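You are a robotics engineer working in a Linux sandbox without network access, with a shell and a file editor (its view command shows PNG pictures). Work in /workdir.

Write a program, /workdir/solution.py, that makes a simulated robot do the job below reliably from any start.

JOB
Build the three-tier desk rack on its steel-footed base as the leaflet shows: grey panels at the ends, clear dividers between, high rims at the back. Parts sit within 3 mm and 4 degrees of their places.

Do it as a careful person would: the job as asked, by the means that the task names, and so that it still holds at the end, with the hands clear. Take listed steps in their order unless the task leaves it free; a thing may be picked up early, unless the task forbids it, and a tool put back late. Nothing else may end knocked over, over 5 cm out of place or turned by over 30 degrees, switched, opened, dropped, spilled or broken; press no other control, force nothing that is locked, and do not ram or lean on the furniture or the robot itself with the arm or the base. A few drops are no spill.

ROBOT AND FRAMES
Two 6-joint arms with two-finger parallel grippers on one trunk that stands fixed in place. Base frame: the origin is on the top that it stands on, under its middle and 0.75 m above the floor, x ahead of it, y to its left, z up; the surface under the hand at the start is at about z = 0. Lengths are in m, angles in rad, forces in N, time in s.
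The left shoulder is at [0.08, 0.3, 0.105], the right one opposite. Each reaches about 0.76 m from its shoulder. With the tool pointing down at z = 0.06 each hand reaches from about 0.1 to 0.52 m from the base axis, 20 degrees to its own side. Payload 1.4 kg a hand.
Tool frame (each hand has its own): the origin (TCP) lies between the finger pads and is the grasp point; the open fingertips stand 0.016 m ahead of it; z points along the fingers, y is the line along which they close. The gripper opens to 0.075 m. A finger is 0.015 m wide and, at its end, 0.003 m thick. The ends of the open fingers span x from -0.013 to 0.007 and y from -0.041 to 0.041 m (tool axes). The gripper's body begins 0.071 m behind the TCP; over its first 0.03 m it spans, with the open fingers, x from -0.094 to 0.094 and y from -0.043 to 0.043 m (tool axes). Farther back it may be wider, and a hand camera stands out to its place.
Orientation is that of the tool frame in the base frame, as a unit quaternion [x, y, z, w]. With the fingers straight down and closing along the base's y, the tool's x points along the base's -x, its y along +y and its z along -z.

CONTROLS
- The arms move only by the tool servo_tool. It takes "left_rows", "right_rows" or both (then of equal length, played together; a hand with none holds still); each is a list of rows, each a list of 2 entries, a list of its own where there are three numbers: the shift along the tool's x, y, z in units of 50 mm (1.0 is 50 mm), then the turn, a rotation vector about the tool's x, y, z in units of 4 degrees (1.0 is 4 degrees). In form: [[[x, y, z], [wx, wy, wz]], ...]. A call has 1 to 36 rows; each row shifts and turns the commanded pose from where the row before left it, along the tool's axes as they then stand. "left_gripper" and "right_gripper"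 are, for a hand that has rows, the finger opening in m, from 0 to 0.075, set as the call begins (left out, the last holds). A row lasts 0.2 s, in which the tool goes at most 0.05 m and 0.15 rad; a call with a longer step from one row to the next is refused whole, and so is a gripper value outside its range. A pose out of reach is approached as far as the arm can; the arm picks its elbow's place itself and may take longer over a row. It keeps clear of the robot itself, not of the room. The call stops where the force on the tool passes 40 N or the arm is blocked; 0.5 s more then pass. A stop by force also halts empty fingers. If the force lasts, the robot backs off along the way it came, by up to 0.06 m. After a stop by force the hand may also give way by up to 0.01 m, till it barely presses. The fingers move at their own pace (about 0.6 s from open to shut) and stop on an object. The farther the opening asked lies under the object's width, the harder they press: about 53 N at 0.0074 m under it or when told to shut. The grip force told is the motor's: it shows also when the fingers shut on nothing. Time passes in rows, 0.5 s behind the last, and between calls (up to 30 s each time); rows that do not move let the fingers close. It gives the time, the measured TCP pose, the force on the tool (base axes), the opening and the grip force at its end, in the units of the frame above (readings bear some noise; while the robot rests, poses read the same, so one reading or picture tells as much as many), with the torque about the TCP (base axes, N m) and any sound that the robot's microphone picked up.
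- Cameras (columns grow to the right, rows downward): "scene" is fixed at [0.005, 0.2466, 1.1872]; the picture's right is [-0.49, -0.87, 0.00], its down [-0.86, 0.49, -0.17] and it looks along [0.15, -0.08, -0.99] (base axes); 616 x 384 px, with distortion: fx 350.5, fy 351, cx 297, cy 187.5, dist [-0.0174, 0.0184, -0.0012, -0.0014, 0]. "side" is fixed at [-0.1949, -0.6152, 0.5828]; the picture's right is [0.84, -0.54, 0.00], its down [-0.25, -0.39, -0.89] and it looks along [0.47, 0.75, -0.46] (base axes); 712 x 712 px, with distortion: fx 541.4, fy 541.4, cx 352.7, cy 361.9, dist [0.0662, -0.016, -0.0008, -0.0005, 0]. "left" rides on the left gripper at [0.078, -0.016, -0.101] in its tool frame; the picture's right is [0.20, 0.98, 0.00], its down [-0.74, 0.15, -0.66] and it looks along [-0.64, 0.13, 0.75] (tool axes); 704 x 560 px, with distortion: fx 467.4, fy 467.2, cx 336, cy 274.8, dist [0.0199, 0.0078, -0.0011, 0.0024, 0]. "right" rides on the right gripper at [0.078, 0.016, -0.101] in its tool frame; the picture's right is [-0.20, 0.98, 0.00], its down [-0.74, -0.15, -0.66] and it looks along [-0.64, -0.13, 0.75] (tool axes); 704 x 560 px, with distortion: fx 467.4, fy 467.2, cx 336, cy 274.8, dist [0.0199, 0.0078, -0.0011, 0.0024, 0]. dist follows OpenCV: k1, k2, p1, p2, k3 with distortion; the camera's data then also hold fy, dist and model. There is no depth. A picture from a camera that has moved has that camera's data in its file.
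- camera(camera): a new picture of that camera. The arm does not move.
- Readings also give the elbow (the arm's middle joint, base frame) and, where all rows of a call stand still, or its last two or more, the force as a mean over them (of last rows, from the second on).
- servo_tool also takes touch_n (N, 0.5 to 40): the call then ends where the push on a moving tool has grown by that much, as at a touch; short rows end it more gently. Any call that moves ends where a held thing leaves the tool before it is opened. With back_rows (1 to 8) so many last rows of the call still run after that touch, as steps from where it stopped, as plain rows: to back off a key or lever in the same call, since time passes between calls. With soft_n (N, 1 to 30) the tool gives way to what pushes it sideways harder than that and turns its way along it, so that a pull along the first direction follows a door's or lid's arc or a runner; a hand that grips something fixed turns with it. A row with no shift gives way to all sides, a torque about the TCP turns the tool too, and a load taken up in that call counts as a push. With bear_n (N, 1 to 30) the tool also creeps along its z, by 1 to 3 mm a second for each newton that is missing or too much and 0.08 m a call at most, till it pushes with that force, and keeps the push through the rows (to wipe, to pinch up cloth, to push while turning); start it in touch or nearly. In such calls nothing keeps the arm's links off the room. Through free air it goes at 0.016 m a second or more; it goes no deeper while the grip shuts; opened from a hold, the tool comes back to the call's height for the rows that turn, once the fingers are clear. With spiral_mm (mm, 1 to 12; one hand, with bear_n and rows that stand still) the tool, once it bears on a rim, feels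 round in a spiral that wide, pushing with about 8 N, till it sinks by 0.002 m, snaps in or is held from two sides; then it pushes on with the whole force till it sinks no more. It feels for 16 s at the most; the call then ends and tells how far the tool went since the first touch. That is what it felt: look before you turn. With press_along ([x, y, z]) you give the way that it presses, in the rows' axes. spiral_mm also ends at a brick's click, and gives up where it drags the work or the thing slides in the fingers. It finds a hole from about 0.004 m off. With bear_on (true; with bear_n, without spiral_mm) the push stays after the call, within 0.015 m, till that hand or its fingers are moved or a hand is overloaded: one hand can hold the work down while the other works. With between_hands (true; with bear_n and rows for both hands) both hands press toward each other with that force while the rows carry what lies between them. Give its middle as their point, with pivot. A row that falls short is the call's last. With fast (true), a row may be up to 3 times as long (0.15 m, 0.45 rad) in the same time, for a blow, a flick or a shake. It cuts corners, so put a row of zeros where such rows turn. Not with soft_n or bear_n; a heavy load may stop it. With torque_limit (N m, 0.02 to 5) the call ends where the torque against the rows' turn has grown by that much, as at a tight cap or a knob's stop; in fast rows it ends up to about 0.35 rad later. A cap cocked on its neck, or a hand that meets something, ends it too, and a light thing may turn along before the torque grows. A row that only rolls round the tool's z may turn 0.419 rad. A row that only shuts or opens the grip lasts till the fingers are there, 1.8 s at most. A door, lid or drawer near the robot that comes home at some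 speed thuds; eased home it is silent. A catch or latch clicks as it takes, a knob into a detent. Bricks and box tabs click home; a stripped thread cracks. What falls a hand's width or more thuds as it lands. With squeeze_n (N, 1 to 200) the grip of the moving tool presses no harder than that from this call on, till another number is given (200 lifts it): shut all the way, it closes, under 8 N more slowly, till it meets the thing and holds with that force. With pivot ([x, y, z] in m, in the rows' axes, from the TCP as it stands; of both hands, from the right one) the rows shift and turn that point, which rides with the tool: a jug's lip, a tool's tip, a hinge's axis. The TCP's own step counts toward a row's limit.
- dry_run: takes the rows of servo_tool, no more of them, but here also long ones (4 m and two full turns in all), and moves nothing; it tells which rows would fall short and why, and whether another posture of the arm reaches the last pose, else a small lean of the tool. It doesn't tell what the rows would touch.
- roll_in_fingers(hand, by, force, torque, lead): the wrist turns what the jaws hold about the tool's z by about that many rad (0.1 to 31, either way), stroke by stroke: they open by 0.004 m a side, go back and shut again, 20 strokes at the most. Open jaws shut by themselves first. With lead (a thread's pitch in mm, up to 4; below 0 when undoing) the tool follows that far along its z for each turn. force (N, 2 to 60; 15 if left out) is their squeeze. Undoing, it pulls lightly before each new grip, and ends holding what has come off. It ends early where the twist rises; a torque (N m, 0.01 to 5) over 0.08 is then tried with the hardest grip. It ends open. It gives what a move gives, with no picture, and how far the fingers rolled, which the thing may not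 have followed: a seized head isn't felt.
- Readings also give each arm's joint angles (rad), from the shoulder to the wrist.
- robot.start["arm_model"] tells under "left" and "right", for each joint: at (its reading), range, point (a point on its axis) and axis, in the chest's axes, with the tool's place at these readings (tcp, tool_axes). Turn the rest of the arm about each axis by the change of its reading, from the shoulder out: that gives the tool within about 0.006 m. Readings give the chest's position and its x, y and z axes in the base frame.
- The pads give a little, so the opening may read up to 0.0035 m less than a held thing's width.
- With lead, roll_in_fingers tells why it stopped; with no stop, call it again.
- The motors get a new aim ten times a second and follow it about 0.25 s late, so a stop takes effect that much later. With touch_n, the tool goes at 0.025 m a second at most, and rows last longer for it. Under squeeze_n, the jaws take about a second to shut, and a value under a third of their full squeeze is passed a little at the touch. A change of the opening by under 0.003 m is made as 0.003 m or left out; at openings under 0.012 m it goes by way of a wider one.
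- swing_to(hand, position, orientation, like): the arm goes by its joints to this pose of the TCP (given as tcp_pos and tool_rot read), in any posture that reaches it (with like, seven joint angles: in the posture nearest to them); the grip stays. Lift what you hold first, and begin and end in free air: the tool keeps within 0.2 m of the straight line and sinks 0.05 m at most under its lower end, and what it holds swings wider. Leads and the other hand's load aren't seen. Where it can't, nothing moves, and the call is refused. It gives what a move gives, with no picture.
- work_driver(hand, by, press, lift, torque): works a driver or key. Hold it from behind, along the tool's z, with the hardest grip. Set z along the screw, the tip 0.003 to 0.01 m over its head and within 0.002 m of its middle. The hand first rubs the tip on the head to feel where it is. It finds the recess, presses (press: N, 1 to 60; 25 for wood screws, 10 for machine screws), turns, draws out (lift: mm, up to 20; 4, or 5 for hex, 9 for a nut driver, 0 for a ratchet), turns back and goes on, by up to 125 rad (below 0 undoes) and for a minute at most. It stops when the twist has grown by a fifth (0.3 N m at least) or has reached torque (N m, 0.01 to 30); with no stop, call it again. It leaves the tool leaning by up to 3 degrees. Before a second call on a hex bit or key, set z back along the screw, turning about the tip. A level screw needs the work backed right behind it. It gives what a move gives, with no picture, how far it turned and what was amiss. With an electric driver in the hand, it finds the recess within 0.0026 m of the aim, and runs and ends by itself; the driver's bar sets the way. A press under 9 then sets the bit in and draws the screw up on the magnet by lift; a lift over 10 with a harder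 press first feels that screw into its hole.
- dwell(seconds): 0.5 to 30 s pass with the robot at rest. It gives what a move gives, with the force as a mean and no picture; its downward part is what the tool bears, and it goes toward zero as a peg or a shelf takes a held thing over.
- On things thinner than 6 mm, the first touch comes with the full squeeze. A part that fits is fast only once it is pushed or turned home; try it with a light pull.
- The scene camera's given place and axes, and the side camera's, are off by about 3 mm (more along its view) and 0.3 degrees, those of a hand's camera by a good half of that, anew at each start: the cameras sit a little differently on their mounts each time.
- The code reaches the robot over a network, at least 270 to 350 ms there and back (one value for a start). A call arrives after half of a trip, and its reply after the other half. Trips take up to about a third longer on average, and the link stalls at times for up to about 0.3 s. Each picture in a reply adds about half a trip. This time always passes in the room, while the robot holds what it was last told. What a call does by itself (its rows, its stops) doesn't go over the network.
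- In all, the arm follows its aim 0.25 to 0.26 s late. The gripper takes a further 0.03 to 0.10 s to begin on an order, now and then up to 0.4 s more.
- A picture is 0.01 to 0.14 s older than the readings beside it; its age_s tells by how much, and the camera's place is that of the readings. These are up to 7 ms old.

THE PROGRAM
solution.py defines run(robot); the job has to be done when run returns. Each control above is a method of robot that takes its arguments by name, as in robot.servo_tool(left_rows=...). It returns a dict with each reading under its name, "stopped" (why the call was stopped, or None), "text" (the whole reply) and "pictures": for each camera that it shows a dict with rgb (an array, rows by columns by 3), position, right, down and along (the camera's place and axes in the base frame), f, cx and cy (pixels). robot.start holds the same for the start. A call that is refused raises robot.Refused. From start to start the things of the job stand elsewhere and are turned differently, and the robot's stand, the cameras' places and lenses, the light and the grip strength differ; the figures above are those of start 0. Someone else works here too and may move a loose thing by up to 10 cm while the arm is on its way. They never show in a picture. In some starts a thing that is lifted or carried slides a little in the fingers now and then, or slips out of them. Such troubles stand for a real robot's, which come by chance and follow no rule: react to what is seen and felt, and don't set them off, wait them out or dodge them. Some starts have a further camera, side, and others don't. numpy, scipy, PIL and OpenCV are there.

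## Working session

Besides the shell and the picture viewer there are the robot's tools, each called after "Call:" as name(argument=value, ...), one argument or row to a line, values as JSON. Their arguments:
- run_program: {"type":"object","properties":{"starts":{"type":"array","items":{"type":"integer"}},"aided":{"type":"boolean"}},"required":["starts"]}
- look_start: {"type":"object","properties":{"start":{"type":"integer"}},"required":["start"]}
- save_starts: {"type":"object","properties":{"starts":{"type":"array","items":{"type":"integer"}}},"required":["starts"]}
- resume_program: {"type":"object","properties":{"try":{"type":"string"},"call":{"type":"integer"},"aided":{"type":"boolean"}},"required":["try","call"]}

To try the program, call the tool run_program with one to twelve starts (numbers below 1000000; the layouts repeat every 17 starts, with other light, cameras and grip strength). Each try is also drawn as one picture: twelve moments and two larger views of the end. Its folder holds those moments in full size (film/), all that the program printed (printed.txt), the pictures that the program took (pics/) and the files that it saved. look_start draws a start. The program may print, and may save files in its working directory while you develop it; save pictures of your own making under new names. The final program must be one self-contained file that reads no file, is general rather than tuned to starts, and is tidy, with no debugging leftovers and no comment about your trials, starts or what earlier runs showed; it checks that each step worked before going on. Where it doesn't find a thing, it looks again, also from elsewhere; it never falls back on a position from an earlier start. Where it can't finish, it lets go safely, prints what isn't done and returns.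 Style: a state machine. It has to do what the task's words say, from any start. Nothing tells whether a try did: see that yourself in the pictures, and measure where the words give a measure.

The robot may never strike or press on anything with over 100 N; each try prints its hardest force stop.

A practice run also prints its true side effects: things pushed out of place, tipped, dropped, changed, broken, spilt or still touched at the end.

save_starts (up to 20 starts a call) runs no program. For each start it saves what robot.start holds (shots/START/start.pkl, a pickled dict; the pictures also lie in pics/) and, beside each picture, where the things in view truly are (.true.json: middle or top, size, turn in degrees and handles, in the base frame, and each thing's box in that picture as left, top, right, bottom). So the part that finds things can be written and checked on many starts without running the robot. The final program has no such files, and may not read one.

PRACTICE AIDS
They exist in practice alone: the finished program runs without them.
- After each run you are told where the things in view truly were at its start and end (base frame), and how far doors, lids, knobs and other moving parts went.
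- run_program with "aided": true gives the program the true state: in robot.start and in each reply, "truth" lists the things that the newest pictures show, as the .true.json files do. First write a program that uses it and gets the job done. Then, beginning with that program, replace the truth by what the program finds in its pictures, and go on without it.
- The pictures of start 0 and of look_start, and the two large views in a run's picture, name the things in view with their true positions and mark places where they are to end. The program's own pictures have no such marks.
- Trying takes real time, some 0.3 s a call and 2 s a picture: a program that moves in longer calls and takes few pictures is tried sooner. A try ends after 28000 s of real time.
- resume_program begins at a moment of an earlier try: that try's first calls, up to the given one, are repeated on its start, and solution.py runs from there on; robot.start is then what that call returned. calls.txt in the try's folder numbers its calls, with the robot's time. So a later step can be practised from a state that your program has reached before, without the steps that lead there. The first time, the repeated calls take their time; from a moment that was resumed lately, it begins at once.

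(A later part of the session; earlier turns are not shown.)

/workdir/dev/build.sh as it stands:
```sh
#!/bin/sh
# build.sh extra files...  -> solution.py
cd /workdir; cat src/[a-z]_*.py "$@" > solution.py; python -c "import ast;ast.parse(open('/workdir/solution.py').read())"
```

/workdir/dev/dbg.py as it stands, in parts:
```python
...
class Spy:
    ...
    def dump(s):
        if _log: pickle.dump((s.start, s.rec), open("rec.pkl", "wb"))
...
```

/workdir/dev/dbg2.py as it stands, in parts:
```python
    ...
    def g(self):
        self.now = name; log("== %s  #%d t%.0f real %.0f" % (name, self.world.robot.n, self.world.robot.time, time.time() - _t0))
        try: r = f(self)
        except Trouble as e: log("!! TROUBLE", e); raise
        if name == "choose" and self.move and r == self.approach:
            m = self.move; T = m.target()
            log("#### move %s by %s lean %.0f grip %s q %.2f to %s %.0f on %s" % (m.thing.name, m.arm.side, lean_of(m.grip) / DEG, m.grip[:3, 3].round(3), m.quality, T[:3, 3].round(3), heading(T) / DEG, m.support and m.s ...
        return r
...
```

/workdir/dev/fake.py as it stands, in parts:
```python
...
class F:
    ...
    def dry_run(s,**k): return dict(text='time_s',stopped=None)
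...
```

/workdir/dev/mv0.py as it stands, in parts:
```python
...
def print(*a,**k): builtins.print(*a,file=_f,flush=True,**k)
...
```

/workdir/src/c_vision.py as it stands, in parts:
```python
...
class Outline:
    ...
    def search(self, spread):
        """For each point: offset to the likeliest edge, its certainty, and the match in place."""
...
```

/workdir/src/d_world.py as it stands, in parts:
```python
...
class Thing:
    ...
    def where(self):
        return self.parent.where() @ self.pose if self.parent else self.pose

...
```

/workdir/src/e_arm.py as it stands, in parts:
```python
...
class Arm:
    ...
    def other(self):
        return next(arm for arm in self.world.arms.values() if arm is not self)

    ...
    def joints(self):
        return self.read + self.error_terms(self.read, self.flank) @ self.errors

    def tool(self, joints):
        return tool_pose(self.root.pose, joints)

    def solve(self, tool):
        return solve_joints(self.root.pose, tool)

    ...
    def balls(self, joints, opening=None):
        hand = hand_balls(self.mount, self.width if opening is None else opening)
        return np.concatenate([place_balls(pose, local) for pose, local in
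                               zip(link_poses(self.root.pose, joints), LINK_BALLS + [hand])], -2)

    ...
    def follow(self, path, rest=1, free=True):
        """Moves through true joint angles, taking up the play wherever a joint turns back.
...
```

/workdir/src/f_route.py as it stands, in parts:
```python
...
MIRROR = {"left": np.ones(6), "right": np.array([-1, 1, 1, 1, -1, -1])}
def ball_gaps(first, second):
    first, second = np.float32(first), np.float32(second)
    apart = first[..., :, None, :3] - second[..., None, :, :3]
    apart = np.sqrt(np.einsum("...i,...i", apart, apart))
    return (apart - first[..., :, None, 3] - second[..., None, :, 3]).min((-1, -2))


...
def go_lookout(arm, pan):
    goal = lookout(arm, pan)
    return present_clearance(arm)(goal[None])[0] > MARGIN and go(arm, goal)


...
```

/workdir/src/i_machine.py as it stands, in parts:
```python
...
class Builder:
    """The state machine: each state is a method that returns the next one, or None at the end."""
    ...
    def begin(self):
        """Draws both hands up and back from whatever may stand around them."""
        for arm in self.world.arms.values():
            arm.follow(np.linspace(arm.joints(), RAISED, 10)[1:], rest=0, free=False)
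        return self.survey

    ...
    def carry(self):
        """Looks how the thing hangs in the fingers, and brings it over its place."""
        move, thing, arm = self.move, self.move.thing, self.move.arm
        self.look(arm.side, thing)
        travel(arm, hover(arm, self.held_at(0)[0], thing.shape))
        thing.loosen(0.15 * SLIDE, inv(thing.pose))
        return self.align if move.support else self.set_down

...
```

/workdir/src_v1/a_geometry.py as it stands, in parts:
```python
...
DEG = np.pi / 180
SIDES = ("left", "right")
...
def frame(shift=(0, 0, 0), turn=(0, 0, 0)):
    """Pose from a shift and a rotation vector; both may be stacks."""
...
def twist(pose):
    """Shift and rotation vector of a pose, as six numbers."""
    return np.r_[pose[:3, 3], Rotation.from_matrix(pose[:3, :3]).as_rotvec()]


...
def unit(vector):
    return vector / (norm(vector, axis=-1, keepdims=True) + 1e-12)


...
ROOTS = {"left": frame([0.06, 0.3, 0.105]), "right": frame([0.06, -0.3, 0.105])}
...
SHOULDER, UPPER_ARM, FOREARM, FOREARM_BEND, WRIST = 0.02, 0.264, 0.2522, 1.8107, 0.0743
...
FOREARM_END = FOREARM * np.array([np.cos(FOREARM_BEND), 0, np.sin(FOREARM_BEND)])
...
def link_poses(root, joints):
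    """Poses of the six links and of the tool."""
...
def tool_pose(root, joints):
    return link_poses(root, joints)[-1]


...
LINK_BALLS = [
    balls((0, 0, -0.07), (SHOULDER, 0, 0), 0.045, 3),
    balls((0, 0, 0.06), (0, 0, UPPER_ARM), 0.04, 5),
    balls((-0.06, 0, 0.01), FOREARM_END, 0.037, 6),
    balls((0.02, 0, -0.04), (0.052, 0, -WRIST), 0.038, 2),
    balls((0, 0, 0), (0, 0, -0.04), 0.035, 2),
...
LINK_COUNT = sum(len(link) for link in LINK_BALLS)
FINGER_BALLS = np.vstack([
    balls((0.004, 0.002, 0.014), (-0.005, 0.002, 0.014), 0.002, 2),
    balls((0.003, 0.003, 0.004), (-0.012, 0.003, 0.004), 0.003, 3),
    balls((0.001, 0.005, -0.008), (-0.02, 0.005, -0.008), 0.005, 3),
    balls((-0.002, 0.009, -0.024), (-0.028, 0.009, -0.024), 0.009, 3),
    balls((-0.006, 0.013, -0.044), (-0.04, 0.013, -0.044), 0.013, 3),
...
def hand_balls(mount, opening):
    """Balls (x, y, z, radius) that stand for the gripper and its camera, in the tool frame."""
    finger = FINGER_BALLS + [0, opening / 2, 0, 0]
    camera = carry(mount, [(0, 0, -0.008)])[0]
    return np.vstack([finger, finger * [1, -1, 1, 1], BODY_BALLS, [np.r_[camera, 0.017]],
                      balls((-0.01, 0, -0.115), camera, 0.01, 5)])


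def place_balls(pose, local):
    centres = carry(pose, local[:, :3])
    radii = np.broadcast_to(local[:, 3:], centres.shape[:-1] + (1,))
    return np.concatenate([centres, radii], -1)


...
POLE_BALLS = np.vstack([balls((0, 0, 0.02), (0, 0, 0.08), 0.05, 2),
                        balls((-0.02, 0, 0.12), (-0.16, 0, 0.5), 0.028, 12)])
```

View /workdir/view/m.png

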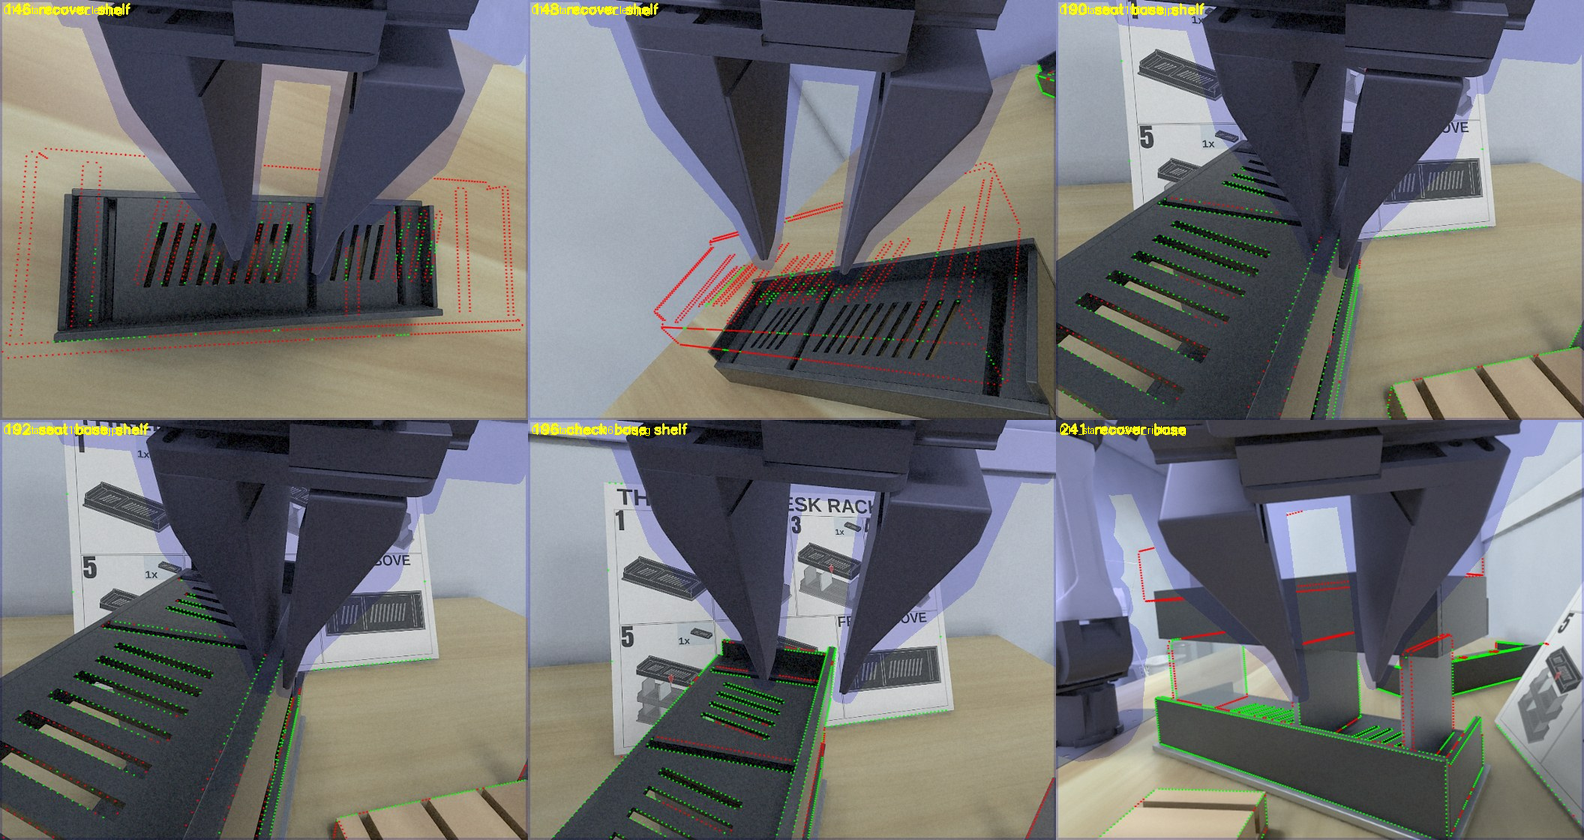

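```bash
cd /workdir; cat > dev/exp_dry.py <<'E'

import pickle, time
def run(robot):
    B = Builder(robot); W = B.world; B.begin()
    rng = np.random.default_rng(int(robot.start["pictures"]["scene"]["rgb"].sum()) % 100000)
    out = []; t0 = time.time()
    for a in W.arms.values(): a.root.pose = a.nominal
    def gaps(arm, Q, O):
        S = arm.balls(Q)
        return np.stack([ball_gaps(S[..., LINK_COUNT - 6:, :], S[..., :8, :]), ball_gaps(S[..., 3:, :], POLE_BALLS), ball_gaps(S[..., 3:, :], O)], -1)
    for k in range(10):
        arm = W.arms[SIDES[k % 2]]; other = arm.other
        go_lookout(arm, 0.5)
        for _ in range(200):
            q = np.array([rng.uniform(-1.4, -0.3), rng.uniform(-0.6, 0.6), rng.uniform(0.8, 1.7), rng.uniform(-0.3, 1.4), rng.uniform(-1, 1), rng.uniform(-2, 2)]) * MIRROR[other.side]
            path = np.linspace(other.joints(), q, 20); S = other.balls(path)
            if (S[:, LINK_COUNT - 6:, 2] - S[:, LINK_COUNT - 6:, 3]).min() > 0.285 and gaps(other, path, arm.balls(arm.joints())).min(0)[1:].min() > 0.09:
                other.follow(path, rest=2); break
        O = other.balls(other.aim); n = 0
        while n < 70:
            kind = (0, 1, 2, 2, 2)[n % 5]
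            Q = rng.uniform([-2.2, -0.9, 0.5, -1.45, -1.4, -2], [1.0, 1.5, 2.9, 1.45, 1.4, 2], (300, 6)) * MIRROR[arm.side]
            G = gaps(arm, Q, O); ok = np.flatnonzero((G[:, kind] < -0.012) & (G[:, kind] > -0.04) & (np.delete(G, kind, 1).min(1) > 0.04) & (arm.tool(Q)[:, 2, 3] > 0.03))
            if not len(ok):
                if rng.random() < .1: n += 1
                continue
            line = np.linspace(arm.aim, Q[ok[0]], 200); g = gaps(arm, line, O)[:, kind]
            i = max(np.argmax(g < (0.045, 0.05, 0.1)[kind]), 10); j = np.argmax(g < -0.012)
            if j <= i: continue
            s = np.r_[np.linspace(0, i, 9)[1:], np.linspace(i, j, 29)[1:]] / 199
            path = arm.aim + np.outer(s, Q[ok[0]] - arm.aim)
            rows, last = [], tool_pose(arm.nominal, arm.aim)
            for pose in tool_pose(arm.nominal, path):
                step, last = twist(inv(last) @ pose), pose
                rows.append([(step[:3] / 0.05).tolist(), (step[3:] / (4 * DEG)).tolist()])
            try: r = robot.dry_run(**{arm.side + "_rows": rows}); r = {a: b for a, b in r.items() if a != "pictures"}
            except robot.Refused as e: r = {"text": "REFUSED " + str(e)}
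            out.append((arm.side, kind, path, other.aim.copy(), other.read.copy(), r)); n += 1
        pickle.dump((out, {s: a.mount for s, a in W.arms.items()}), open("dry.pkl", "wb"))
        print(k, len(out), round(time.time() - t0))
        go_lookout(other, 0.5)
        if time.time() - t0 > 600: break
    print(out[0][-1], out[2][-1])
E
dev/build.sh dev/exp_dry.py
```

```text
(no output)
```

Call:
run_program(
  starts=[0,3,14],
  aided=true,
)

```text
start 0: the program ran to its end; ended at 425 s after 659 calls; force stops 0; side effects: none; picture: runs/013_start0/film.png
truly, at the start (base frame, m): rack base middle [0.241, 0.207, 0.029], turned 101.0 degrees; grey end panel middle [0.243, -0.015, 0.055], turned -90.0 degrees; clear rack divider middle [0.243, -0.059, 0.055], turned -90.0 degrees; grey end panel middle [0.243, -0.103, 0.055], turned -90.0 degrees; black rack shelf middle [0.147, 0.57, 0.025], turned -71.0 degrees; grey end panel middle [0.243, -0.147, 0.055], turned -90.0 degrees; clear rack divider middle [0.243, -0.191, 0.055], turned -90.0 degrees; grey end panel middle [0.243, -0.235, 0.055], turned -90.0 degrees; black rack shelf middle [0.452, 0.531, 0.025], turned 40.0 degrees; leaflet middle [0.491, -0.133, 0.133], turned -80.0 degrees
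truly, at the end (base frame, m): rack base middle [0.241, 0.207, 0.029], turned 101.0 degrees; grey end panel middle [0.243, -0.015, 0.055], turned -90.0 degrees; clear rack divider middle [0.243, -0.059, 0.055], turned -90.0 degrees; grey end panel middle [0.243, -0.103, 0.055], turned -90.0 degrees; black rack shelf middle [0.147, 0.57, 0.025], turned -71.0 degrees; grey end panel middle [0.243, -0.147, 0.055], turned -90.0 degrees; clear rack divider middle [0.243, -0.191, 0.055], turned -90.0 degrees; grey end panel middle [0.243, -0.235, 0.055], turned -90.0 degrees; black rack shelf middle [0.452, 0.531, 0.025], turned 40.0 degrees; leaflet middle [0.491, -0.133, 0.133], turned -80.0 degrees
, 0.091, 0.098], 'yaw': -90.0, 'tilt': 0, 'foot_top_z': [0.006, 0.104]}, {'name': 'grey end panel', 'centre': [0.243, -0.235, 0.055], 'size': [0.006, 0.091, 0.098], 'yaw': -90.0, 'tilt': 0, 'foot_top_z': [0.006, 0.104]}, {'name': 'black rack shelf', 'centre': [0.452, 0.531, 0.025], 'size': [0.3, 0.104, 0.05], 'yaw': 40.0, 'tilt': 0, 'foot_top_z': [0.0, 0.05]}, {'name': 'leaflet', 'centre': [0.491, -0.133, 0.133], 'size': [0.42, 0.193, 0.265], 'yaw': -80.0, 'tilt': 0, 'foot_top_z': [0.0, 0.265]}]} {'stopped': None, 'text': 'left hand would fall short: row 34, 35, 36 (row 34: the arm would meet the other arm; short by 0.006 m and 0.0 rad; no clear posture reaches the last pose from here; it does with the tool turned by [-0.122, -0.419, -0.297] rad about the base axes)', 'left hand would fall short': 'row 34, 35, 36 (row 34: the arm would meet the other arm; short by 0.006 m and 0.0 rad; no clear posture reaches the last pose from here; it does with the tool turned by [-0.122, -0.419, -0.297] rad about the base axes)', 'truth': [{'name': 'rack base', 'centre': [0.241, 0.207, 0.029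], 'size': [0.31, 0.114, 0.058], 'yaw': 101.0, 'tilt': 0, 'foot_top_z': [0.0, 0.058]}, {'name': 'grey end panel', 'centre': [0.243, -0.015, 0.055], 'size': [0.006, 0.091, 0.098], 'yaw': -90.0, 'tilt': 0, 'foot_top_z': [0.006, 0.104]}, {'name': 'clear rack divider', 'centre': [0.243, -0.059, 0.055], 'size': [0.006, 0.091, 0.098], 'yaw': -90.0, 'tilt': 0, 'foot_top_z': [0.006, 0.104]}, {'name': 'grey end panel', 'centre': [0.243, -0.103, 0.055], 'size': [0.006, 0.091, 0.098], 'yaw': -90.0, 'tilt': 0, 'foot_top_z': [0.006, 0.104]}, {'name': 'black rack shelf', 'centre': [0.147, 0.57, 0.025], 'size': [0.3, 0.104, 0.05], 'yaw': -71.0, 'tilt': 0, 'foot_top_z': [0.0, 0.05]}, {'name': 'grey end panel', 'centre': [0.243, -0.147, 0.055], 'size': [0.006, 0.091, 0.098], 'yaw': -90.0, 'tilt': 0, 'foot_top_z': [0.006, 0.104]}, {'name': 'clear rack divider', 'centre': [0.243, -0.191, 0.055], 'size': [0.006, 0.091, 0.098], 'yaw': -90.0, 'tilt': 0, 'foot_top_z': [0.006, 0.104]}, {'name': 'grey end panel', 'centre': [0.243, -0.235, 0.055], 'size': [0.006, 0.091, 0.098], 'yaw': -90.0, 'tilt': 0, 'foot_top_z': [0.006, 0.104]}, {'name': 'black rack shelf', 'centre': [0.452, 0.531, 0.025], 'size': [0.3, 0.104, 0.05], 'yaw': 40.0, 'tilt': 0, 'foot_top_z': [0.0, 0.05]}, {'name': 'leaflet', 'centre': [0.491, -0.133, 0.133], 'size': [0.42, 0.193, 0.265], 'yaw': -80.0, 'tilt': 0, 'foot_top_z': [0.0, 0.265]}]}

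start 3: the program ran to its end; ended at 417 s after 737 calls; force stops 0; side effects: none; picture: runs/013_start3/film.png
truly, at the start (base frame, m): rack base middle [0.295, 0.242, 0.029], turned 136.0 degrees; grey end panel middle [0.293, 0.035, 0.055], turned -90.0 degrees; clear rack divider middle [0.293, -0.009, 0.055], turned -90.0 degrees; grey end panel middle [0.293, -0.053, 0.055], turned -90.0 degrees; black rack shelf middle [0.152, 0.574, 0.025], turned -45.0 degrees; grey end panel middle [0.293, -0.097, 0.055], turned -90.0 degrees; clear rack divider middle [0.293, -0.141, 0.055], turned -90.0 degrees; grey end panel middle [0.293, -0.185, 0.055], turned -90.0 degrees; black rack shelf middle [0.429, 0.627, 0.025], turned -104.0 degrees; leaflet middle [0.584, -0.049, 0.133], turned -94.0 degrees
truly, at the end (base frame, m): rack base middle [0.295, 0.242, 0.029], turned 136.0 degrees; grey end panel middle [0.293, 0.035, 0.055], turned -90.0 degrees; clear rack divider middle [0.293, -0.009, 0.055], turned -90.0 degrees; grey end panel middle [0.293, -0.053, 0.055], turned -90.0 degrees; black rack shelf middle [0.152, 0.574, 0.025], turned -45.0 degrees; grey end panel middle [0.293, -0.097, 0.055], turned -90.0 degrees; clear rack divider middle [0.293, -0.141, 0.055], turned -90.0 degrees; grey end panel middle [0.293, -0.185, 0.055], turned -90.0 degrees; black rack shelf middle [0.429, 0.627, 0.025], turned -104.0 degrees
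006, 0.091, 0.098], 'yaw': -90.0, 'tilt': 0, 'foot_top_z': [0.006, 0.104]}, {'name': 'black rack shelf', 'centre': [0.152, 0.574, 0.025], 'size': [0.3, 0.104, 0.05], 'yaw': -45.0, 'tilt': 0, 'foot_top_z': [0.0, 0.05]}, {'name': 'grey end panel', 'centre': [0.293, -0.097, 0.055], 'size': [0.006, 0.091, 0.098], 'yaw': -90.0, 'tilt': 0, 'foot_top_z': [0.006, 0.104]}, {'name': 'clear rack divider', 'centre': [0.293, -0.141, 0.055], 'size': [0.006, 0.091, 0.098], 'yaw': -90.0, 'tilt': 0, 'foot_top_z': [0.006, 0.104]}, {'name': 'grey end panel', 'centre': [0.293, -0.185, 0.055], 'size': [0.006, 0.091, 0.098], 'yaw': -90.0, 'tilt': 0, 'foot_top_z': [0.006, 0.104]}, {'name': 'black rack shelf', 'centre': [0.429, 0.627, 0.025], 'size': [0.3, 0.104, 0.05], 'yaw': -104.0, 'tilt': 0, 'foot_top_z': [0.0, 0.05]}, {'name': 'leaflet', 'centre': [0.584, -0.049, 0.133], 'size': [0.42, 0.193, 0.265], 'yaw': -94.0, 'tilt': 0, 'foot_top_z': [0.0, 0.265]}]} {'stopped': None, 'text': 'every row is in reach', 'every row is in reach': '', 'truth': [{'name': 'rack base', 'centre': [0.295, 0.242, 0.029], 'size': [0.31, 0.114, 0.058], 'yaw': 136.0, 'tilt': 0, 'foot_top_z': [0.0, 0.058]}, {'name': 'grey end panel', 'centre': [0.293, 0.035, 0.055], 'size': [0.006, 0.091, 0.098], 'yaw': -90.0, 'tilt': 0, 'foot_top_z': [0.006, 0.104]}, {'name': 'clear rack divider', 'centre': [0.293, -0.009, 0.055], 'size': [0.006, 0.091, 0.098], 'yaw': -90.0, 'tilt': 0, 'foot_top_z': [0.006, 0.104]}, {'name': 'grey end panel', 'centre': [0.293, -0.053, 0.055], 'size': [0.006, 0.091, 0.098], 'yaw': -90.0, 'tilt': 0, 'foot_top_z': [0.006, 0.104]}, {'name': 'black rack shelf', 'centre': [0.152, 0.574, 0.025], 'size': [0.3, 0.104, 0.05], 'yaw': -45.0, 'tilt': 0, 'foot_top_z': [0.0, 0.05]}, {'name': 'grey end panel', 'centre':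 [0.293, -0.097, 0.055], 'size': [0.006, 0.091, 0.098], 'yaw': -90.0, 'tilt': 0, 'foot_top_z': [0.006, 0.104]}, {'name': 'clear rack divider', 'centre': [0.293, -0.141, 0.055], 'size': [0.006, 0.091, 0.098], 'yaw': -90.0, 'tilt': 0, 'foot_top_z': [0.006, 0.104]}, {'name': 'grey end panel', 'centre': [0.293, -0.185, 0.055], 'size': [0.006, 0.091, 0.098], 'yaw': -90.0, 'tilt': 0, 'foot_top_z': [0.006, 0.104]}, {'name': 'black rack shelf', 'centre': [0.429, 0.627, 0.025], 'size': [0.3, 0.104, 0.05], 'yaw': -104.0, 'tilt': 0, 'foot_top_z': [0.0, 0.05]}, {'name': 'leaflet', 'centre': [0.584, -0.049, 0.133], 'size': [0.42, 0.193, 0.265], 'yaw': -94.0, 'tilt': 0, 'foot_top_z': [0.0, 0.265]}]}

start 14: the program ran to its end; ended at 415 s after 659 calls; force stops 0; side effects: none; picture: runs/013_start14/film.png
truly, at the start (base frame, m): rack base middle [0.331, -0.135, 0.029], turned -92.0 degrees; grey end panel middle [0.293, -0.365, 0.055], turned -90.0 degrees; clear rack divider middle [0.293, -0.409, 0.055], turned -90.0 degrees; grey end panel middle [0.293, -0.453, 0.055], turned -90.0 degrees; black rack shelf middle [0.188, 0.098, 0.025], turned -88.0 degrees; grey end panel middle [0.293, -0.497, 0.055], turned -90.0 degrees; clear rack divider middle [0.293, -0.541, 0.055], turned -90.0 degrees; grey end panel middle [0.293, -0.585, 0.055], turned -90.0 degrees; black rack shelf middle [0.399, 0.223, 0.025], turned -83.0 degrees; leaflet middle [0.562, -0.493, 0.133], turned -97.0 degrees
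truly, at the end (base frame, m): rack base middle [0.331, -0.135, 0.029], turned -92.0 degrees; grey end panel middle [0.293, -0.365, 0.055], turned -90.0 degrees; clear rack divider middle [0.293, -0.409, 0.055], turned -90.0 degrees; grey end panel middle [0.293, -0.453, 0.055], turned -90.0 degrees; black rack shelf middle [0.188, 0.098, 0.025], turned -88.0 degrees; grey end panel middle [0.293, -0.497, 0.055], turned -90.0 degrees; clear rack divider middle [0.293, -0.541, 0.055], turned -90.0 degrees; grey end panel middle [0.293, -0.585, 0.055], turned -90.0 degrees; black rack shelf middle [0.399, 0.223, 0.025], turned -83.0 degrees; leaflet middle [0.562, -0.493, 0.133], turned -97.0 degrees
006, 0.091, 0.098], 'yaw': -90.0, 'tilt': 0, 'foot_top_z': [0.006, 0.104]}, {'name': 'black rack shelf', 'centre': [0.188, 0.098, 0.025], 'size': [0.3, 0.104, 0.05], 'yaw': -88.0, 'tilt': 0, 'foot_top_z': [0.0, 0.05]}, {'name': 'grey end panel', 'centre': [0.293, -0.497, 0.055], 'size': [0.006, 0.091, 0.098], 'yaw': -90.0, 'tilt': 0, 'foot_top_z': [0.006, 0.104]}, {'name': 'clear rack divider', 'centre': [0.293, -0.541, 0.055], 'size': [0.006, 0.091, 0.098], 'yaw': -90.0, 'tilt': 0, 'foot_top_z': [0.006, 0.104]}, {'name': 'grey end panel', 'centre': [0.293, -0.585, 0.055], 'size': [0.006, 0.091, 0.098], 'yaw': -90.0, 'tilt': 0, 'foot_top_z': [0.006, 0.104]}, {'name': 'black rack shelf', 'centre': [0.399, 0.223, 0.025], 'size': [0.3, 0.104, 0.05], 'yaw': -83.0, 'tilt': 0, 'foot_top_z': [0.0, 0.05]}, {'name': 'leaflet', 'centre': [0.562, -0.493, 0.133], 'size': [0.42, 0.193, 0.265], 'yaw': -97.0, 'tilt': 0, 'foot_top_z': [0.0, 0.265]}]} {'stopped': None, 'text': 'every row is in reach', 'every row is in reach': '', 'truth': [{'name': 'rack base', 'centre': [0.331, -0.135, 0.029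], 'size': [0.31, 0.114, 0.058], 'yaw': -92.0, 'tilt': 0, 'foot_top_z': [0.0, 0.058]}, {'name': 'grey end panel', 'centre': [0.293, -0.365, 0.055], 'size': [0.006, 0.091, 0.098], 'yaw': -90.0, 'tilt': 0, 'foot_top_z': [0.006, 0.104]}, {'name': 'clear rack divider', 'centre': [0.293, -0.409, 0.055], 'size': [0.006, 0.091, 0.098], 'yaw': -90.0, 'tilt': 0, 'foot_top_z': [0.006, 0.104]}, {'name': 'grey end panel', 'centre': [0.293, -0.453, 0.055], 'size': [0.006, 0.091, 0.098], 'yaw': -90.0, 'tilt': 0, 'foot_top_z': [0.006, 0.104]}, {'name': 'black rack shelf', 'centre': [0.188, 0.098, 0.025], 'size': [0.3, 0.104, 0.05], 'yaw': -88.0, 'tilt': 0, 'foot_top_z': [0.0, 0.05]}, {'name': 'grey end panel', 'centre': [0.293, -0.497, 0.055], 'size': [0.006, 0.091, 0.098], 'yaw': -90.0, 'tilt': 0, 'foot_top_z': [0.006, 0.104]}, {'name': 'clear rack divider', 'centre': [0.293, -0.541, 0.055], 'size': [0.006, 0.091, 0.098], 'yaw': -90.0, 'tilt': 0, 'foot_top_z': [0.006, 0.104]}, {'name': 'grey end panel', 'centre': [0.293, -0.585, 0.055], 'size': [0.006, 0.091, 0.098], 'yaw': -90.0, 'tilt': 0, 'foot_top_z': [0.006, 0.104]}, {'name': 'black rack shelf', 'centre': [0.399, 0.223, 0.025], 'size': [0.3, 0.104, 0.05], 'yaw': -83.0, 'tilt': 0, 'foot_top_z': [0.0, 0.05]}, {'name': 'leaflet', 'centre': [0.562, -0.493, 0.133], 'size': [0.42, 0.193, 0.265], 'yaw': -97.0, 'tilt': 0, 'foot_top_z': [0.0, 0.265]}]}
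```

```bash
cd /workdir; cat > dev/t36.py <<'E'
import pickle,re,collections
exec(''.join(open(f).read() for f in sorted(__import__('glob').glob('/workdir/src/[a-z]_*.py'))))
np.set_printoptions(precision=3,suppress=True,linewidth=200)
rows=[];cnt=collections.Counter()
for st in (0,3,14):
    out,mounts=pickle.load(open(f'/workdir/runs/013_start{st}/dry.pkl','rb'))
    for side,kind,path,oaim,oread,r in out:
        m=re.search(r'\(row (\d+): ([^;]*); short by ([\d.]+) m and ([\d.]+) rad',r['text'])
        why=m.group(2) if m else r['text'][:30]; cnt[kind,why]+=1
        other=SIDES[side=='left']
        if m and 'meet' in why:
            i=int(m.group(1))-1
            rows.append((side,kind,'arm' if 'other' in why else 'body',path,i,float(m.group(3)),float(m.group(4)),oaim,oread,mounts))
        elif 'every row' in why: rows.append((side,kind,None,path,36,0,0,oaim,oread,mounts))
for k,v in sorted(cnt.items()): print(k,v)
pickle.dump(rows,open('/workdir/dev/dry_rows.pkl','wb'))
def bl(side,q,mounts): return np.concatenate([place_balls(p,l) for p,l in zip(link_poses(ROOTS[side],q),LINK_BALLS+[hand_balls(mounts[side],0.075)])],-2)
names=['L0']*3+['L1']*5+['L2']*6+['L3']*2+['L4']*2+['L5']*2+['fing']*(2*len(FINGER_BALLS))+['body']*12+['cam']+['stalk']*5
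stat=collections.defaultdict(list)
for side,kind,why,path,i,sm,sr,oaim,oread,mounts in rows:
    if why is None or i<9: continue
    q=path[i-1]; S=bl(side,q,mounts)
    def near(A,B):
        D=norm(A[:,None,:3]-B[None,:,:3],axis=-1)-A[:,None,3]-B[None,:,3]; a,b=np.unravel_index(D.argmin(),D.shape); return D[a,b],a,b
    if why=='arm':
        d,a,b=near(S,bl(SIDES[side=='left'],oaim,mounts)); stat['arm',tuple(sorted([names[a],names[b]]))].append(d)
    elif kind==1:
        d,a,b=near(S[3:],POLE_BALLS); stat['pole',names[a+3],'foot' if b<2 else 'low' if b<8 else 'high'].append(d)
    elif kind==0:
        d,a,b=near(S[14:],S[:8]); stat['own',names[a+14],names[b]].append(d)
for k,v in sorted(stat.items(),key=str):
    if len(v)>3: print(k,len(v),(np.percentile(v,[0,25,50,75,90,100])*1000).round())
E
python dev/t36.py
```

```text
(0, 'every row is in reach') 11
(0, "the arm would meet the robot's body") 376
(1, 'every row is in reach') 43
(1, "the arm can't take that pose from this posture") 1
(1, 'the arm would meet the other arm') 141
(1, "the arm would meet the robot's body") 207
(2, 'every row is in reach') 411
(2, 'the arm would meet the other arm') 748
(2, "the arm would meet the robot's body") 11
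('arm', ('L0', 'L4')) 4 [2. 3. 5. 7. 8. 9.]
('arm', ('L0', 'cam')) 13 [-1.  2.  3. 11. 14. 16.]
('arm', ('L0', 'fing')) 73 [-5.  2.  4. 10. 13. 35.]
('arm', ('L1', 'L3')) 7 [-5.  0.  2.  6. 13. 19.]
('arm', ('L1', 'L4')) 7 [-7. -3. -2.  1.  5.  7.]
('arm', ('L1', 'cam')) 39 [-5. -1.  2.  6. 15. 39.]
('arm', ('L1', 'fing')) 161 [-7.  1.  4.  9. 13. 48.]
('arm', ('L2', 'cam')) 10 [ 1.  4. 11. 16. 18. 21.]
('arm', ('L2', 'fing')) 122 [-3. 10. 15. 19. 24. 33.]
('arm', ('L3', 'L4')) 4 [ 3.  5.  8. 14. 21. 26.]
('arm', ('L3', 'cam')) 19 [-7. -2.  4. 13. 16. 22.]
('arm', ('L3', 'fing')) 115 [-9. -3.  5. 12. 17. 31.]
('arm', ('L4', 'cam')) 7 [-10.  -6.   4.   9.  13.  14.]
('arm', ('L4', 'fing')) 94 [-11.  -2.   2.   8.  13.  26.]
('arm', ('body', 'body')) 5 [-6. -3. -1. 12. 15. 18.]
('arm', ('body', 'fing')) 17 [-12.  -8.  -5.   0.   7.  11.]
('arm', ('cam', 'fing')) 7 [-8. -8. -6. -2.  1.  2.]
('arm', ('fing', 'fing')) 18 [-11.  -6.   1.   3.   6.  15.]
('arm', ('fing', 'stalk')) 5 [-8. -5. -4.  2. 10. 16.]
('own', 'body', 'L0') 6 [-11.   1.   4.   9.  12.  14.]
('own', 'cam', 'L0') 75 [-12.  -2.   0.   5.  13.  36.]
('own', 'cam', 'L1') 124 [-9. -4. -1.  2.  4. 23.]
('own', 'fing', 'L0') 163 [-10.   1.   4.  16.  30.  42.]
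('pole', 'L2', 'high') 14 [-1.  2. 12. 17. 22. 31.]
('pole', 'L2', 'low') 11 [-3. -0.  2. 13. 16. 19.]
('pole', 'L4', 'high') 6 [-2.  3. 10. 13. 24. 34.]
('pole', 'L4', 'low') 11 [-3. -1.  0.  3.  5. 10.]
('pole', 'cam', 'foot') 8 [-12.  -4.   2.   6.  12.  18.]
('pole', 'cam', 'high') 14 [-1.  4.  5.  7.  9. 10.]
('pole', 'cam', 'low') 19 [-5. -0.  3.  5.  7. 10.]
('pole', 'fing', 'foot') 19 [-12. -10.  -4.   4.   5.   7.]
('pole', 'fing', 'high') 28 [-5.  3.  6. 10. 14. 23.]
('pole', 'fing', 'low') 62 [-8.  1.  4.  6.  8. 16.]
```

```bash
cd /workdir; cat > dev/t37.py <<'E'
import pickle,re,collections,sys
exec(''.join(open(f).read() for f in sorted(__import__('glob').glob('/workdir/src/[a-z]_*.py'))))
np.set_printoptions(precision=3,suppress=True,linewidth=200)
rows=pickle.load(open('/workdir/dev/dry_rows.pkl','rb'))
# capsules: link (0..5, 6 tool, 7 finger, 8 camera, 9 world), start, end, radius, mirror in y
C=[(0,(0,0,-.07),(0,0,-.03),.04,0),(0,(.02,-.02,0),(.02,.02,0),.04,0),(0,(0,0,-.09),(0,0,-.085),.04,0),
   (1,(0,0,.04),(0,0,.23),.035,0),(1,(0,-.02,.264),(0,.02,.264),.04,0),(1,(0,-.02,0),(0,.02,0),.04,0),
   (2,(-.06,0,.03),tuple(FOREARM_END),.035,0),(2,(-.06,-.02,.0),(-.06,.02,.0),.035,0),(2,tuple(FOREARM_END-.015*Y),tuple(FOREARM_END+.015*Y),.035,0),
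   (3,(.02,0,-.04),(.052,0,-WRIST),.038,0),(3,(0,-.015,0),(0,.015,0),.03,0),(4,(0,0,0),(0,0,-.04),.035,0),(5,(0,0,-.045),(0,0,-.065),.033,0),
   (6,(-.008,-.032,-.08),(-.008,.032,-.08),.015,0),(6,(-.08,-.032,-.084),(-.08,.032,-.084),.015,0),(6,(-.044,-.032,-.084),(-.044,.032,-.084),.02,0),
   (7,(0,.002,.014),(-.012,.008,-.024),.005,1),(7,(-.002,.009,-.024),(-.006,.013,-.062),.011,1),(7,(-.028,.009,-.024),(-.082,.013,-.074),.011,1),
   (8,(0,-.005,-.008),(0,.005,-.008),.017,0),(6,(-.01,0,-.115),(.07,0,-.105),.01,0),
   (9,(0,0,.02),(0,0,.08),.05,0),(9,(-.02,0,.12),(-.16,0,.5),.028,0)]
P0=np.array([np.r_[c[1],c[2],c[3]] for c in C]);P=P0.copy()
def frames(side,q,mounts):
    L=link_poses(ROOTS[side],q);out=[]
    for k,c in enumerate(C):
        if c[0]<7: out.append((k,L[c[0]]))
        elif c[0]==7: out+=[(k,L[6]@np.diag([1,s,1,1])@frame(.0375*Y)) for s in (1,-1)]
        elif c[0]==8: out.append((k,L[6]@mounts[side]))
    return np.array([k for k,_ in out]),np.array([f for _,f in out])
link=np.array([c[0] for c in C])
data=[]
for side,kind,why,path,i,sm,sr,oaim,oread,mounts in rows:
    if why is None: q=path[-1]
    else:
        if i<9: continue
        d=twist(inv(tool_pose(ROOTS[side],path[i-1]))@tool_pose(ROOTS[side],path[i]))
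        f=np.clip(1-sm/max(norm(d[:3]),1e-4),0,1)
        q=path[i-1]+(path[i]-path[i-1])*(.5+.5*f)
    ka,Fa=frames(side,q,mounts);kb,Fb=frames(SIDES[side=='left'],oaim,mounts)
    kw=np.flatnonzero(link==9);k=np.r_[ka,kb,kw];F=np.r_[Fa,Fb,np.tile(np.eye(4),(len(kw),1,1))];n=len(ka)
    mv=[a for a in range(n) if link[ka[a]]>0]
    arm=[(a,b) for a in mv for b in range(n,2*n)]
    body=[(a,b) for a in mv for b in range(2*n,len(k))]+[(a,b) for a in range(n) for b in range(n) if link[ka[a]]>=4 and link[ka[b]]<=1]
    data.append((k,F,np.array({'arm':arm,'body':body,None:arm+body}[why]),why,kind))
def segs(a0,a1,b0,b1):
    u,v,w=a1-a0,b1-b0,a0-b0;A,B,Cc,D,E=[(x*y).sum(-1) for x,y in((u,u),(u,v),(v,v),(u,w),(v,w))]
    s=np.clip((B*E-Cc*D)/(A*Cc-B*B+1e-12),0,1)
    for _ in range(2): t=np.clip((B*s+E)/(Cc+1e-12),0,1);s=np.clip((B*t-D)/(A+1e-12),0,1)
    return s,t,w+s[:,None]*u-t[:,None]*v
for it in range(25):
    J=[];R=[];lab=[]
    for k,F,pairs,why,kind in data:
        p=P[k];A0=np.einsum('nij,nj->ni',F[:,:3,:3],p[:,:3])+F[:,:3,3];A1=np.einsum('nij,nj->ni',F[:,:3,:3],p[:,3:6])+F[:,:3,3]
        a,b=pairs.T;s,t,d=segs(A0[a],A1[a],A0[b],A1[b]);g=norm(d,axis=1)-p[a,6]-p[b,6];m=g.argmin()
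        if why is None and g[m]>0: continue
        nn=unit(d[m]);j=np.zeros(P.shape)
        na=nn@F[a[m],:3,:3];nb=-nn@F[b[m],:3,:3]
        j[k[a[m]]]+=np.r_[na*(1-s[m]),na*s[m],-1];j[k[b[m]]]+=np.r_[nb*(1-t[m]),nb*t[m],-1]
        J.append(j.ravel());R.append(g[m]);lab.append((k[a[m]],k[b[m]],why))
    J=np.array(J);R=np.array(R);w=1/(1+(R/.008)**2)**.5*np.where(R>0,1,.7)
    lam=np.tile([.25]*6+[.5],len(C))**2*(1+20/(1+it)**2)
    P+=np.linalg.solve(J.T*w@J+np.diag(lam),-J.T@(w*R)-lam*(P-P0).ravel()).reshape(P.shape)*.7
    if it%6==0: print(it,len(R),(np.percentile(R,[0,1,10,50,90,99,100])*1000).round(1))
for k,c in enumerate(C):
    r=[x for x,l in zip(R,lab) if k in l[:2]]
    print(k,c[0],(P[k]*1000).round(),len(r),(np.percentile(r,[5,50,95,100])*1000).round() if r else '')
E
python dev/t37.py
```

```text
0 1795 [-27.6 -21.2 -15.6  -2.8   9.9  35.3 129.7]
6 1522 [-31.1 -13.6  -6.5  -0.9   5.6  25.2  82.5]
12 1477 [-22.  -14.7  -7.8  -1.3   4.7  20.7  66.1]
18 1465 [-24.4 -13.6  -7.2  -1.1   3.9  15.9  60.3]
24 1459 [-26.9 -13.6  -6.6  -1.    3.5  11.8  61.1]
0 0 [ 70. -34. -74.  -1. -40. -39.   9.] 30 [-7. -2.  6. 22.]
1 0 [ 72. -62. -24.  71.  53. -37.   6.] 121 [-8. -1. 11. 16.]
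2 0 [ 15.  17. -78.  -6.  -9. -75.  29.] 22 [-9. -1.  5. 10.]
3 1 [ -7.   2.  40.   5.  -1. 240.  36.] 181 [-5. -0.  4.  8.]
4 1 [  53. -111.  296.   16.  147.  252.   18.] 44 [-21.  -2.  35.  61.]
5 1 [-10.  -1.  42.  -9.   1.  -5.  53.] 308 [-5. -0.  4. 11.]
6 2 [-80.   1.  34. -39.   0. 227.  35.] 55 [-7. -1.  8. 20.]
7 2 [-60. -20.   0. -60.  20.   0.  35.] 0 
8 2 [-66.  -1. 247. -67.   4. 247.  57.] 218 [-12.  -6.   3.  14.]
9 3 [ -0.  -1. -60.  76.   1. -72.  33.] 146 [-7. -1.  6. 12.]
10 3 [  0. -15.   0.   0.  15.   0.  30.] 0 
11 4 [  4.  -1.  11.  -0.   0. -14.  31.] 81 [-5. -0.  5.  8.]
12 5 [  6.  -1. -44.   6.  -8. -67.  13.] 9 [-5. -1.  0.  0.]
13 6 [ -9. -43. -77. -17.  28. -76.   1.] 13 [-3. -1.  1.  2.]
14 6 [-87. -33. -97. -97.  54. -87.   0.] 41 [-7. -1.  6.  7.]
15 6 [-44. -52. -90. -47.  32. -90.   3.] 13 [-5. -1.  4. 10.]
16 7 [  3.   3.  15. -28.  -8.  -6.   2.] 477 [-8. -1.  5. 12.]
17 7 [  8.  -0.  -8.   8.  25. -62.   1.] 205 [-7. -1.  9. 16.]
18 7 [-27.  16. -24. -96.  20. -58.   2.] 352 [-8. -1.  6. 14.]
19 8 [ -3.  -9. -17.   6.  -6. -16.   7.] 319 [-6. -1.  5. 20.]
20 6 [  -9.    3. -122.   61.    2.  -98.   -0.] 32 [-8. -0.  8. 22.]
21 9 [ 9.  9. 26. -9.  5. 61. 49.] 21 [-4. -1.  6.  6.]
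22 9 [ -16.    1.  114. -151.   -2.  503.   26.] 207 [-8. -1.  6. 61.]
```

```bash
cd /workdir; cat >> dev/t36.py <<'E'
print()
for side,kind,why,path,i,sm,sr,oaim,oread,mounts in rows:
    if why is None: continue
    q=path[i]; S=bl(side,q,mounts); other=SIDES[side=='left']; O=bl(other,oaim,mounts)
    if why=='arm': d,a,b=near(S,O); nb=names[b]; Lb=link_poses(ROOTS[other],oaim)
    else:
        d,a,b=near(S[3:],POLE_BALLS);a+=3;nb='pole%d'%b;Lb=None
        d2,a2,b2=near(S[14:],S[:8])
        if d2<d: d,a,b,nb,Lb=d2,a2+14,b2,'own'+names[b2],link_poses(ROOTS[side],q)
    if d>0.02:
        loc=carry(inv(Lb[min(int(names[b][1]),5) if names[b][0]=='L' else 6]),[S[a,:3]])[0] if Lb else S[a,:3]
        print(why,'row',i,'gap %.0f'%(d*1000),'short',sm,sr,names[a],a,nb,b,(loc*1000).round(),q.round(1),)
E
python dev/t36.py | sed -n '/^$/,$p' | sort -k5 -n -r | head -50
```

```text
body row 29 gap 126 short 0.007 0.035 fing 54 pole1 1 [ 102. -153.  125.] [-1.3  0.6  1.4  0.6 -0.6 -1.1]
body row 28 gap 116 short 0.006 0.017 L2 10 pole6 6 [101.   0. 314.] [-1.4  0.7  1.4  0.1  0.6  0.5]
body row 30 gap 109 short 0.003 0.017 fing 28 pole1 1 [ 47. 153. 131.] [1.3 1.  0.7 1.4 1.  0.8]
body row 34 gap 103 short 0.013 0.035 L2 11 pole5 5 [ 90. -34. 295.] [-1.5  0.6  1.5  0.1  0.6  0.7]
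body row 33 gap 92 short 0.008 0.017 L1 7 pole5 5 [ 82.  68. 261.] [-1.5  0.9  1.1  0.3  1.1  0.9]
body row 27 gap 92 short 0.006 0.017 L1 6 pole1 1 [135. -88. 164.] [ 1.2  1.3  1.  -1.1  0.7 -1.2]
body row 33 gap 91 short 0.016 0.052 L2 11 pole1 1 [156.  57. 144.] [ 1.3  1.   1.6 -1.3  0.7  1.3]
body row 30 gap 84 short 0.004 0.017 cam 70 pole1 1 [ 67.  86. 184.] [ 1.3  0.7  1.5  0.3  1.2 -1.1]
body row 31 gap 74 short 0.006 0.0 L2 10 pole5 5 [ 70. -36. 265.] [-1.5  0.8  1.4  0.   1.3  0.8]
body row 33 gap 65 short 0.007 0.017 L2 11 pole1 1 [101.  86. 153.] [ 1.5  1.   1.4 -1.  -0.4 -0.1]
body row 30 gap 64 short 0.007 0.017 L1 7 pole1 1 [101. -34. 191.] [ 1.4  1.2  1.1 -1.  -0.5 -0.2]
arm row 7 gap 61 short 0.087 0.279 body 69 L2 8 [-71. 101. -39.] [-1.6  0.4  1.1 -0.3 -1.2  1.9]
body row 6 gap 57 short 0.003 0.017 fing 31 ownL0 2 [113.  52. -43.] [0.7 0.5 2.3 1.3 0.6 1.4]
body row 7 gap 49 short 0.087 0.593 fing 38 pole13 13 [-103.  -23.  565.] [-0.7 -0.8  0.8 -0.7  1.2 -0.2]
body row 7 gap 48 short 0.016 0.07 fing 56 pole13 13 [-107.  -19.  569.] [-1.7  0.3  1.  -0.8 -1.  -0.4]
body row 7 gap 45 short 0.006 0.035 fing 31 ownL0 1 [105. -38. -46.] [-0.5  0.3  2.3  1.2 -0.6  0.3]
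body row 7 gap 44 short 0.018 0.052 fing 53 ownL0 0 [ 68.  76. -82.] [ 0.3  0.8  2.5  1.   1.1 -0.3]
body row 7 gap 44 short 0.017 0.07 fing 52 ownL0 1 [ 97.  47. -60.] [ 0.8  0.2  2.4  1.1  0.6 -1. ]
body row 7 gap 44 short 0.014 0.105 cam 70 ownL1 3 [ 83. -58.  54.] [0.6 0.6 2.2 1.3 0.4 0.6]
body row 7 gap 44 short 0.007 0.035 fing 53 ownL0 2 [107.  43. -32.] [ 0.7  0.3  2.4  1.2  0.6 -0.7]
arm row 7 gap 44 short 0.084 0.175 fing 57 L1 7 [-52.  78. 290.] [-1.8  0.6  0.7  1.2  0.   1.4]
body row 8 gap 41 short 0.002 0.052 cam 70 ownL0 1 [107. -21. -62.] [-0.9  0.1  2.4  1.   0.9  1. ]
body row 15 gap 41 short 0.004 0.035 fing 22 ownL0 0 [ 45.  74. -91.] [-0.5  0.9  2.3  1.3  0.5  0.9]
body row 14 gap 40 short 0.003 0.052 fing 47 ownL0 1 [ 81. -62. -46.] [ 0.9  0.6  2.3  1.4 -0.6 -1.2]
body row 12 gap 40 short 0.005 0.017 fing 53 ownL0 1 [ 96. -47. -42.] [-0.5  0.2  2.5  1.  -0.6 -1.1]
body row 11 gap 39 short 0.005 0.035 fing 31 ownL0 2 [107.  43.  -5.] [0.5 0.2 2.3 1.4 0.6 1.4]
body row 11 gap 37 short 0.004 0.017 fing 28 ownL0 1 [ 83.  46. -65.] [0.5 0.3 2.4 1.1 0.4 1. ]
body row 12 gap 36 short 0.004 0.017 fing 57 ownL0 1 [103.  -2. -44.] [ 0.4  0.6  2.3  1.4  0.4 -1.4]
body row 11 gap 35 short 0.008 0.035 fing 38 ownL0 1 [ 98. -20. -58.] [-0.6  0.6  2.4  1.2 -0.6  1.5]
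body row 20 gap 34 short 0.006 0.07 fing 31 ownL0 2 [ 82.  60. -31.] [-0.5  0.4  2.4  1.3  0.6  1.1]
body row 16 gap 34 short 0.003 0.017 fing 47 ownL0 0 [ 64. -60. -77.] [-0.3  0.9  2.3  1.3 -0.7 -1.5]
body row 13 gap 34 short 0.002 0.052 cam 70 ownL0 2 [103. -26. -39.] [-1.  -0.3  2.5  0.9  0.8  0.9]
body row 9 gap 33 short 0.007 0.035 fing 40 pole1 1 [  6.  80. 106.] [-0.9  0.1  2.4  1.3 -0.9  0.7]
body row 19 gap 32 short 0.004 0.07 fing 34 ownL0 2 [91. 55.  9.] [-1.2 -0.   2.4  1.2  0.8  1.3]
body row 13 gap 32 short 0.005 0.017 L4 16 pole11 11 [-47.  -2. 468.] [ 1.9  0.   1.6 -1.  -0.5 -1.8]
body row 11 gap 32 short 0.005 0.017 fing 28 ownL0 2 [100.  29. -16.] [0.7 0.1 2.2 1.4 0.4 1.3]
body row 14 gap 31 short 0.003 0.017 fing 29 ownL0 2 [ 92. -36. -27.] [-0.3  0.4  2.2  1.4 -0.3  1. ]
body row 13 gap 31 short 0.005 0.035 cam 70 ownL0 0 [ 72. -57. -86.] [0.3 0.8 2.3 1.2 0.7 1. ]
arm row 31 gap 31 short 0.014 0.035 fing 36 L1 7 [-21.  81. 274.] [ 1.2  0.8  1.  -0.7  0.7 -0.3]
body row 19 gap 30 short 0.004 0.017 fing 28 ownL0 2 [ 80.  57. -11.] [0.4 0.1 2.3 1.3 0.5 1. ]
body row 12 gap 30 short 0.003 0.017 fing 22 ownL0 0 [  58.   42. -102.] [0.6 0.5 2.3 1.2 0.4 1.2]
arm row 32 gap 30 short 0.005 0.017 fing 20 L1 7 [ 25.  66. 278.] [ 1.   0.4  1.5 -0.4  1.1 -1.5]
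body row 22 gap 29 short 0.004 0.07 fing 34 ownL0 2 [ 89.  47. -25.] [-0.7  0.5  2.4  1.3  0.7  1.4]
arm row 6 gap 29 short 0.074 0.087 L3 15 cam 70 [ 152.  -57. -130.] [ 1.3  0.9  1.1 -0.6 -1.  -1.8]
arm row 31 gap 29 short 0.007 0.017 L3 15 L2 11 [ 23. -60. 169.] [-1.4  0.7  1.   0.   0.1 -1.5]
arm row 23 gap 29 short 0.005 0.017 fing 38 L2 12 [ -3.  52. 179.] [ 1.3  0.6  1.  -0.8  0.1  1.1]
body row 15 gap 28 short 0.005 0.017 fing 33 ownL0 2 [ 98. -30. -19.] [-0.6  0.2  2.3  1.3 -0.4  1.1]
body row 15 gap 28 short 0.004 0.0 L2 13 pole12 12 [-64.  -4. 507.] [ 2.   0.4  0.7 -0.1 -0.6  1.1]
body row 13 gap 27 short 0.004 0.017 fing 41 ownL0 0 [ 58. -44. -88.] [-0.5  0.4  2.4  1.2 -0.4 -1.2]
arm row 29 gap 27 short 0.006 0.017 fing 50 L1 6 [ 46. -65. 214.] [-1.3  0.8  1.  -0.7 -0.5 -0.3]
```

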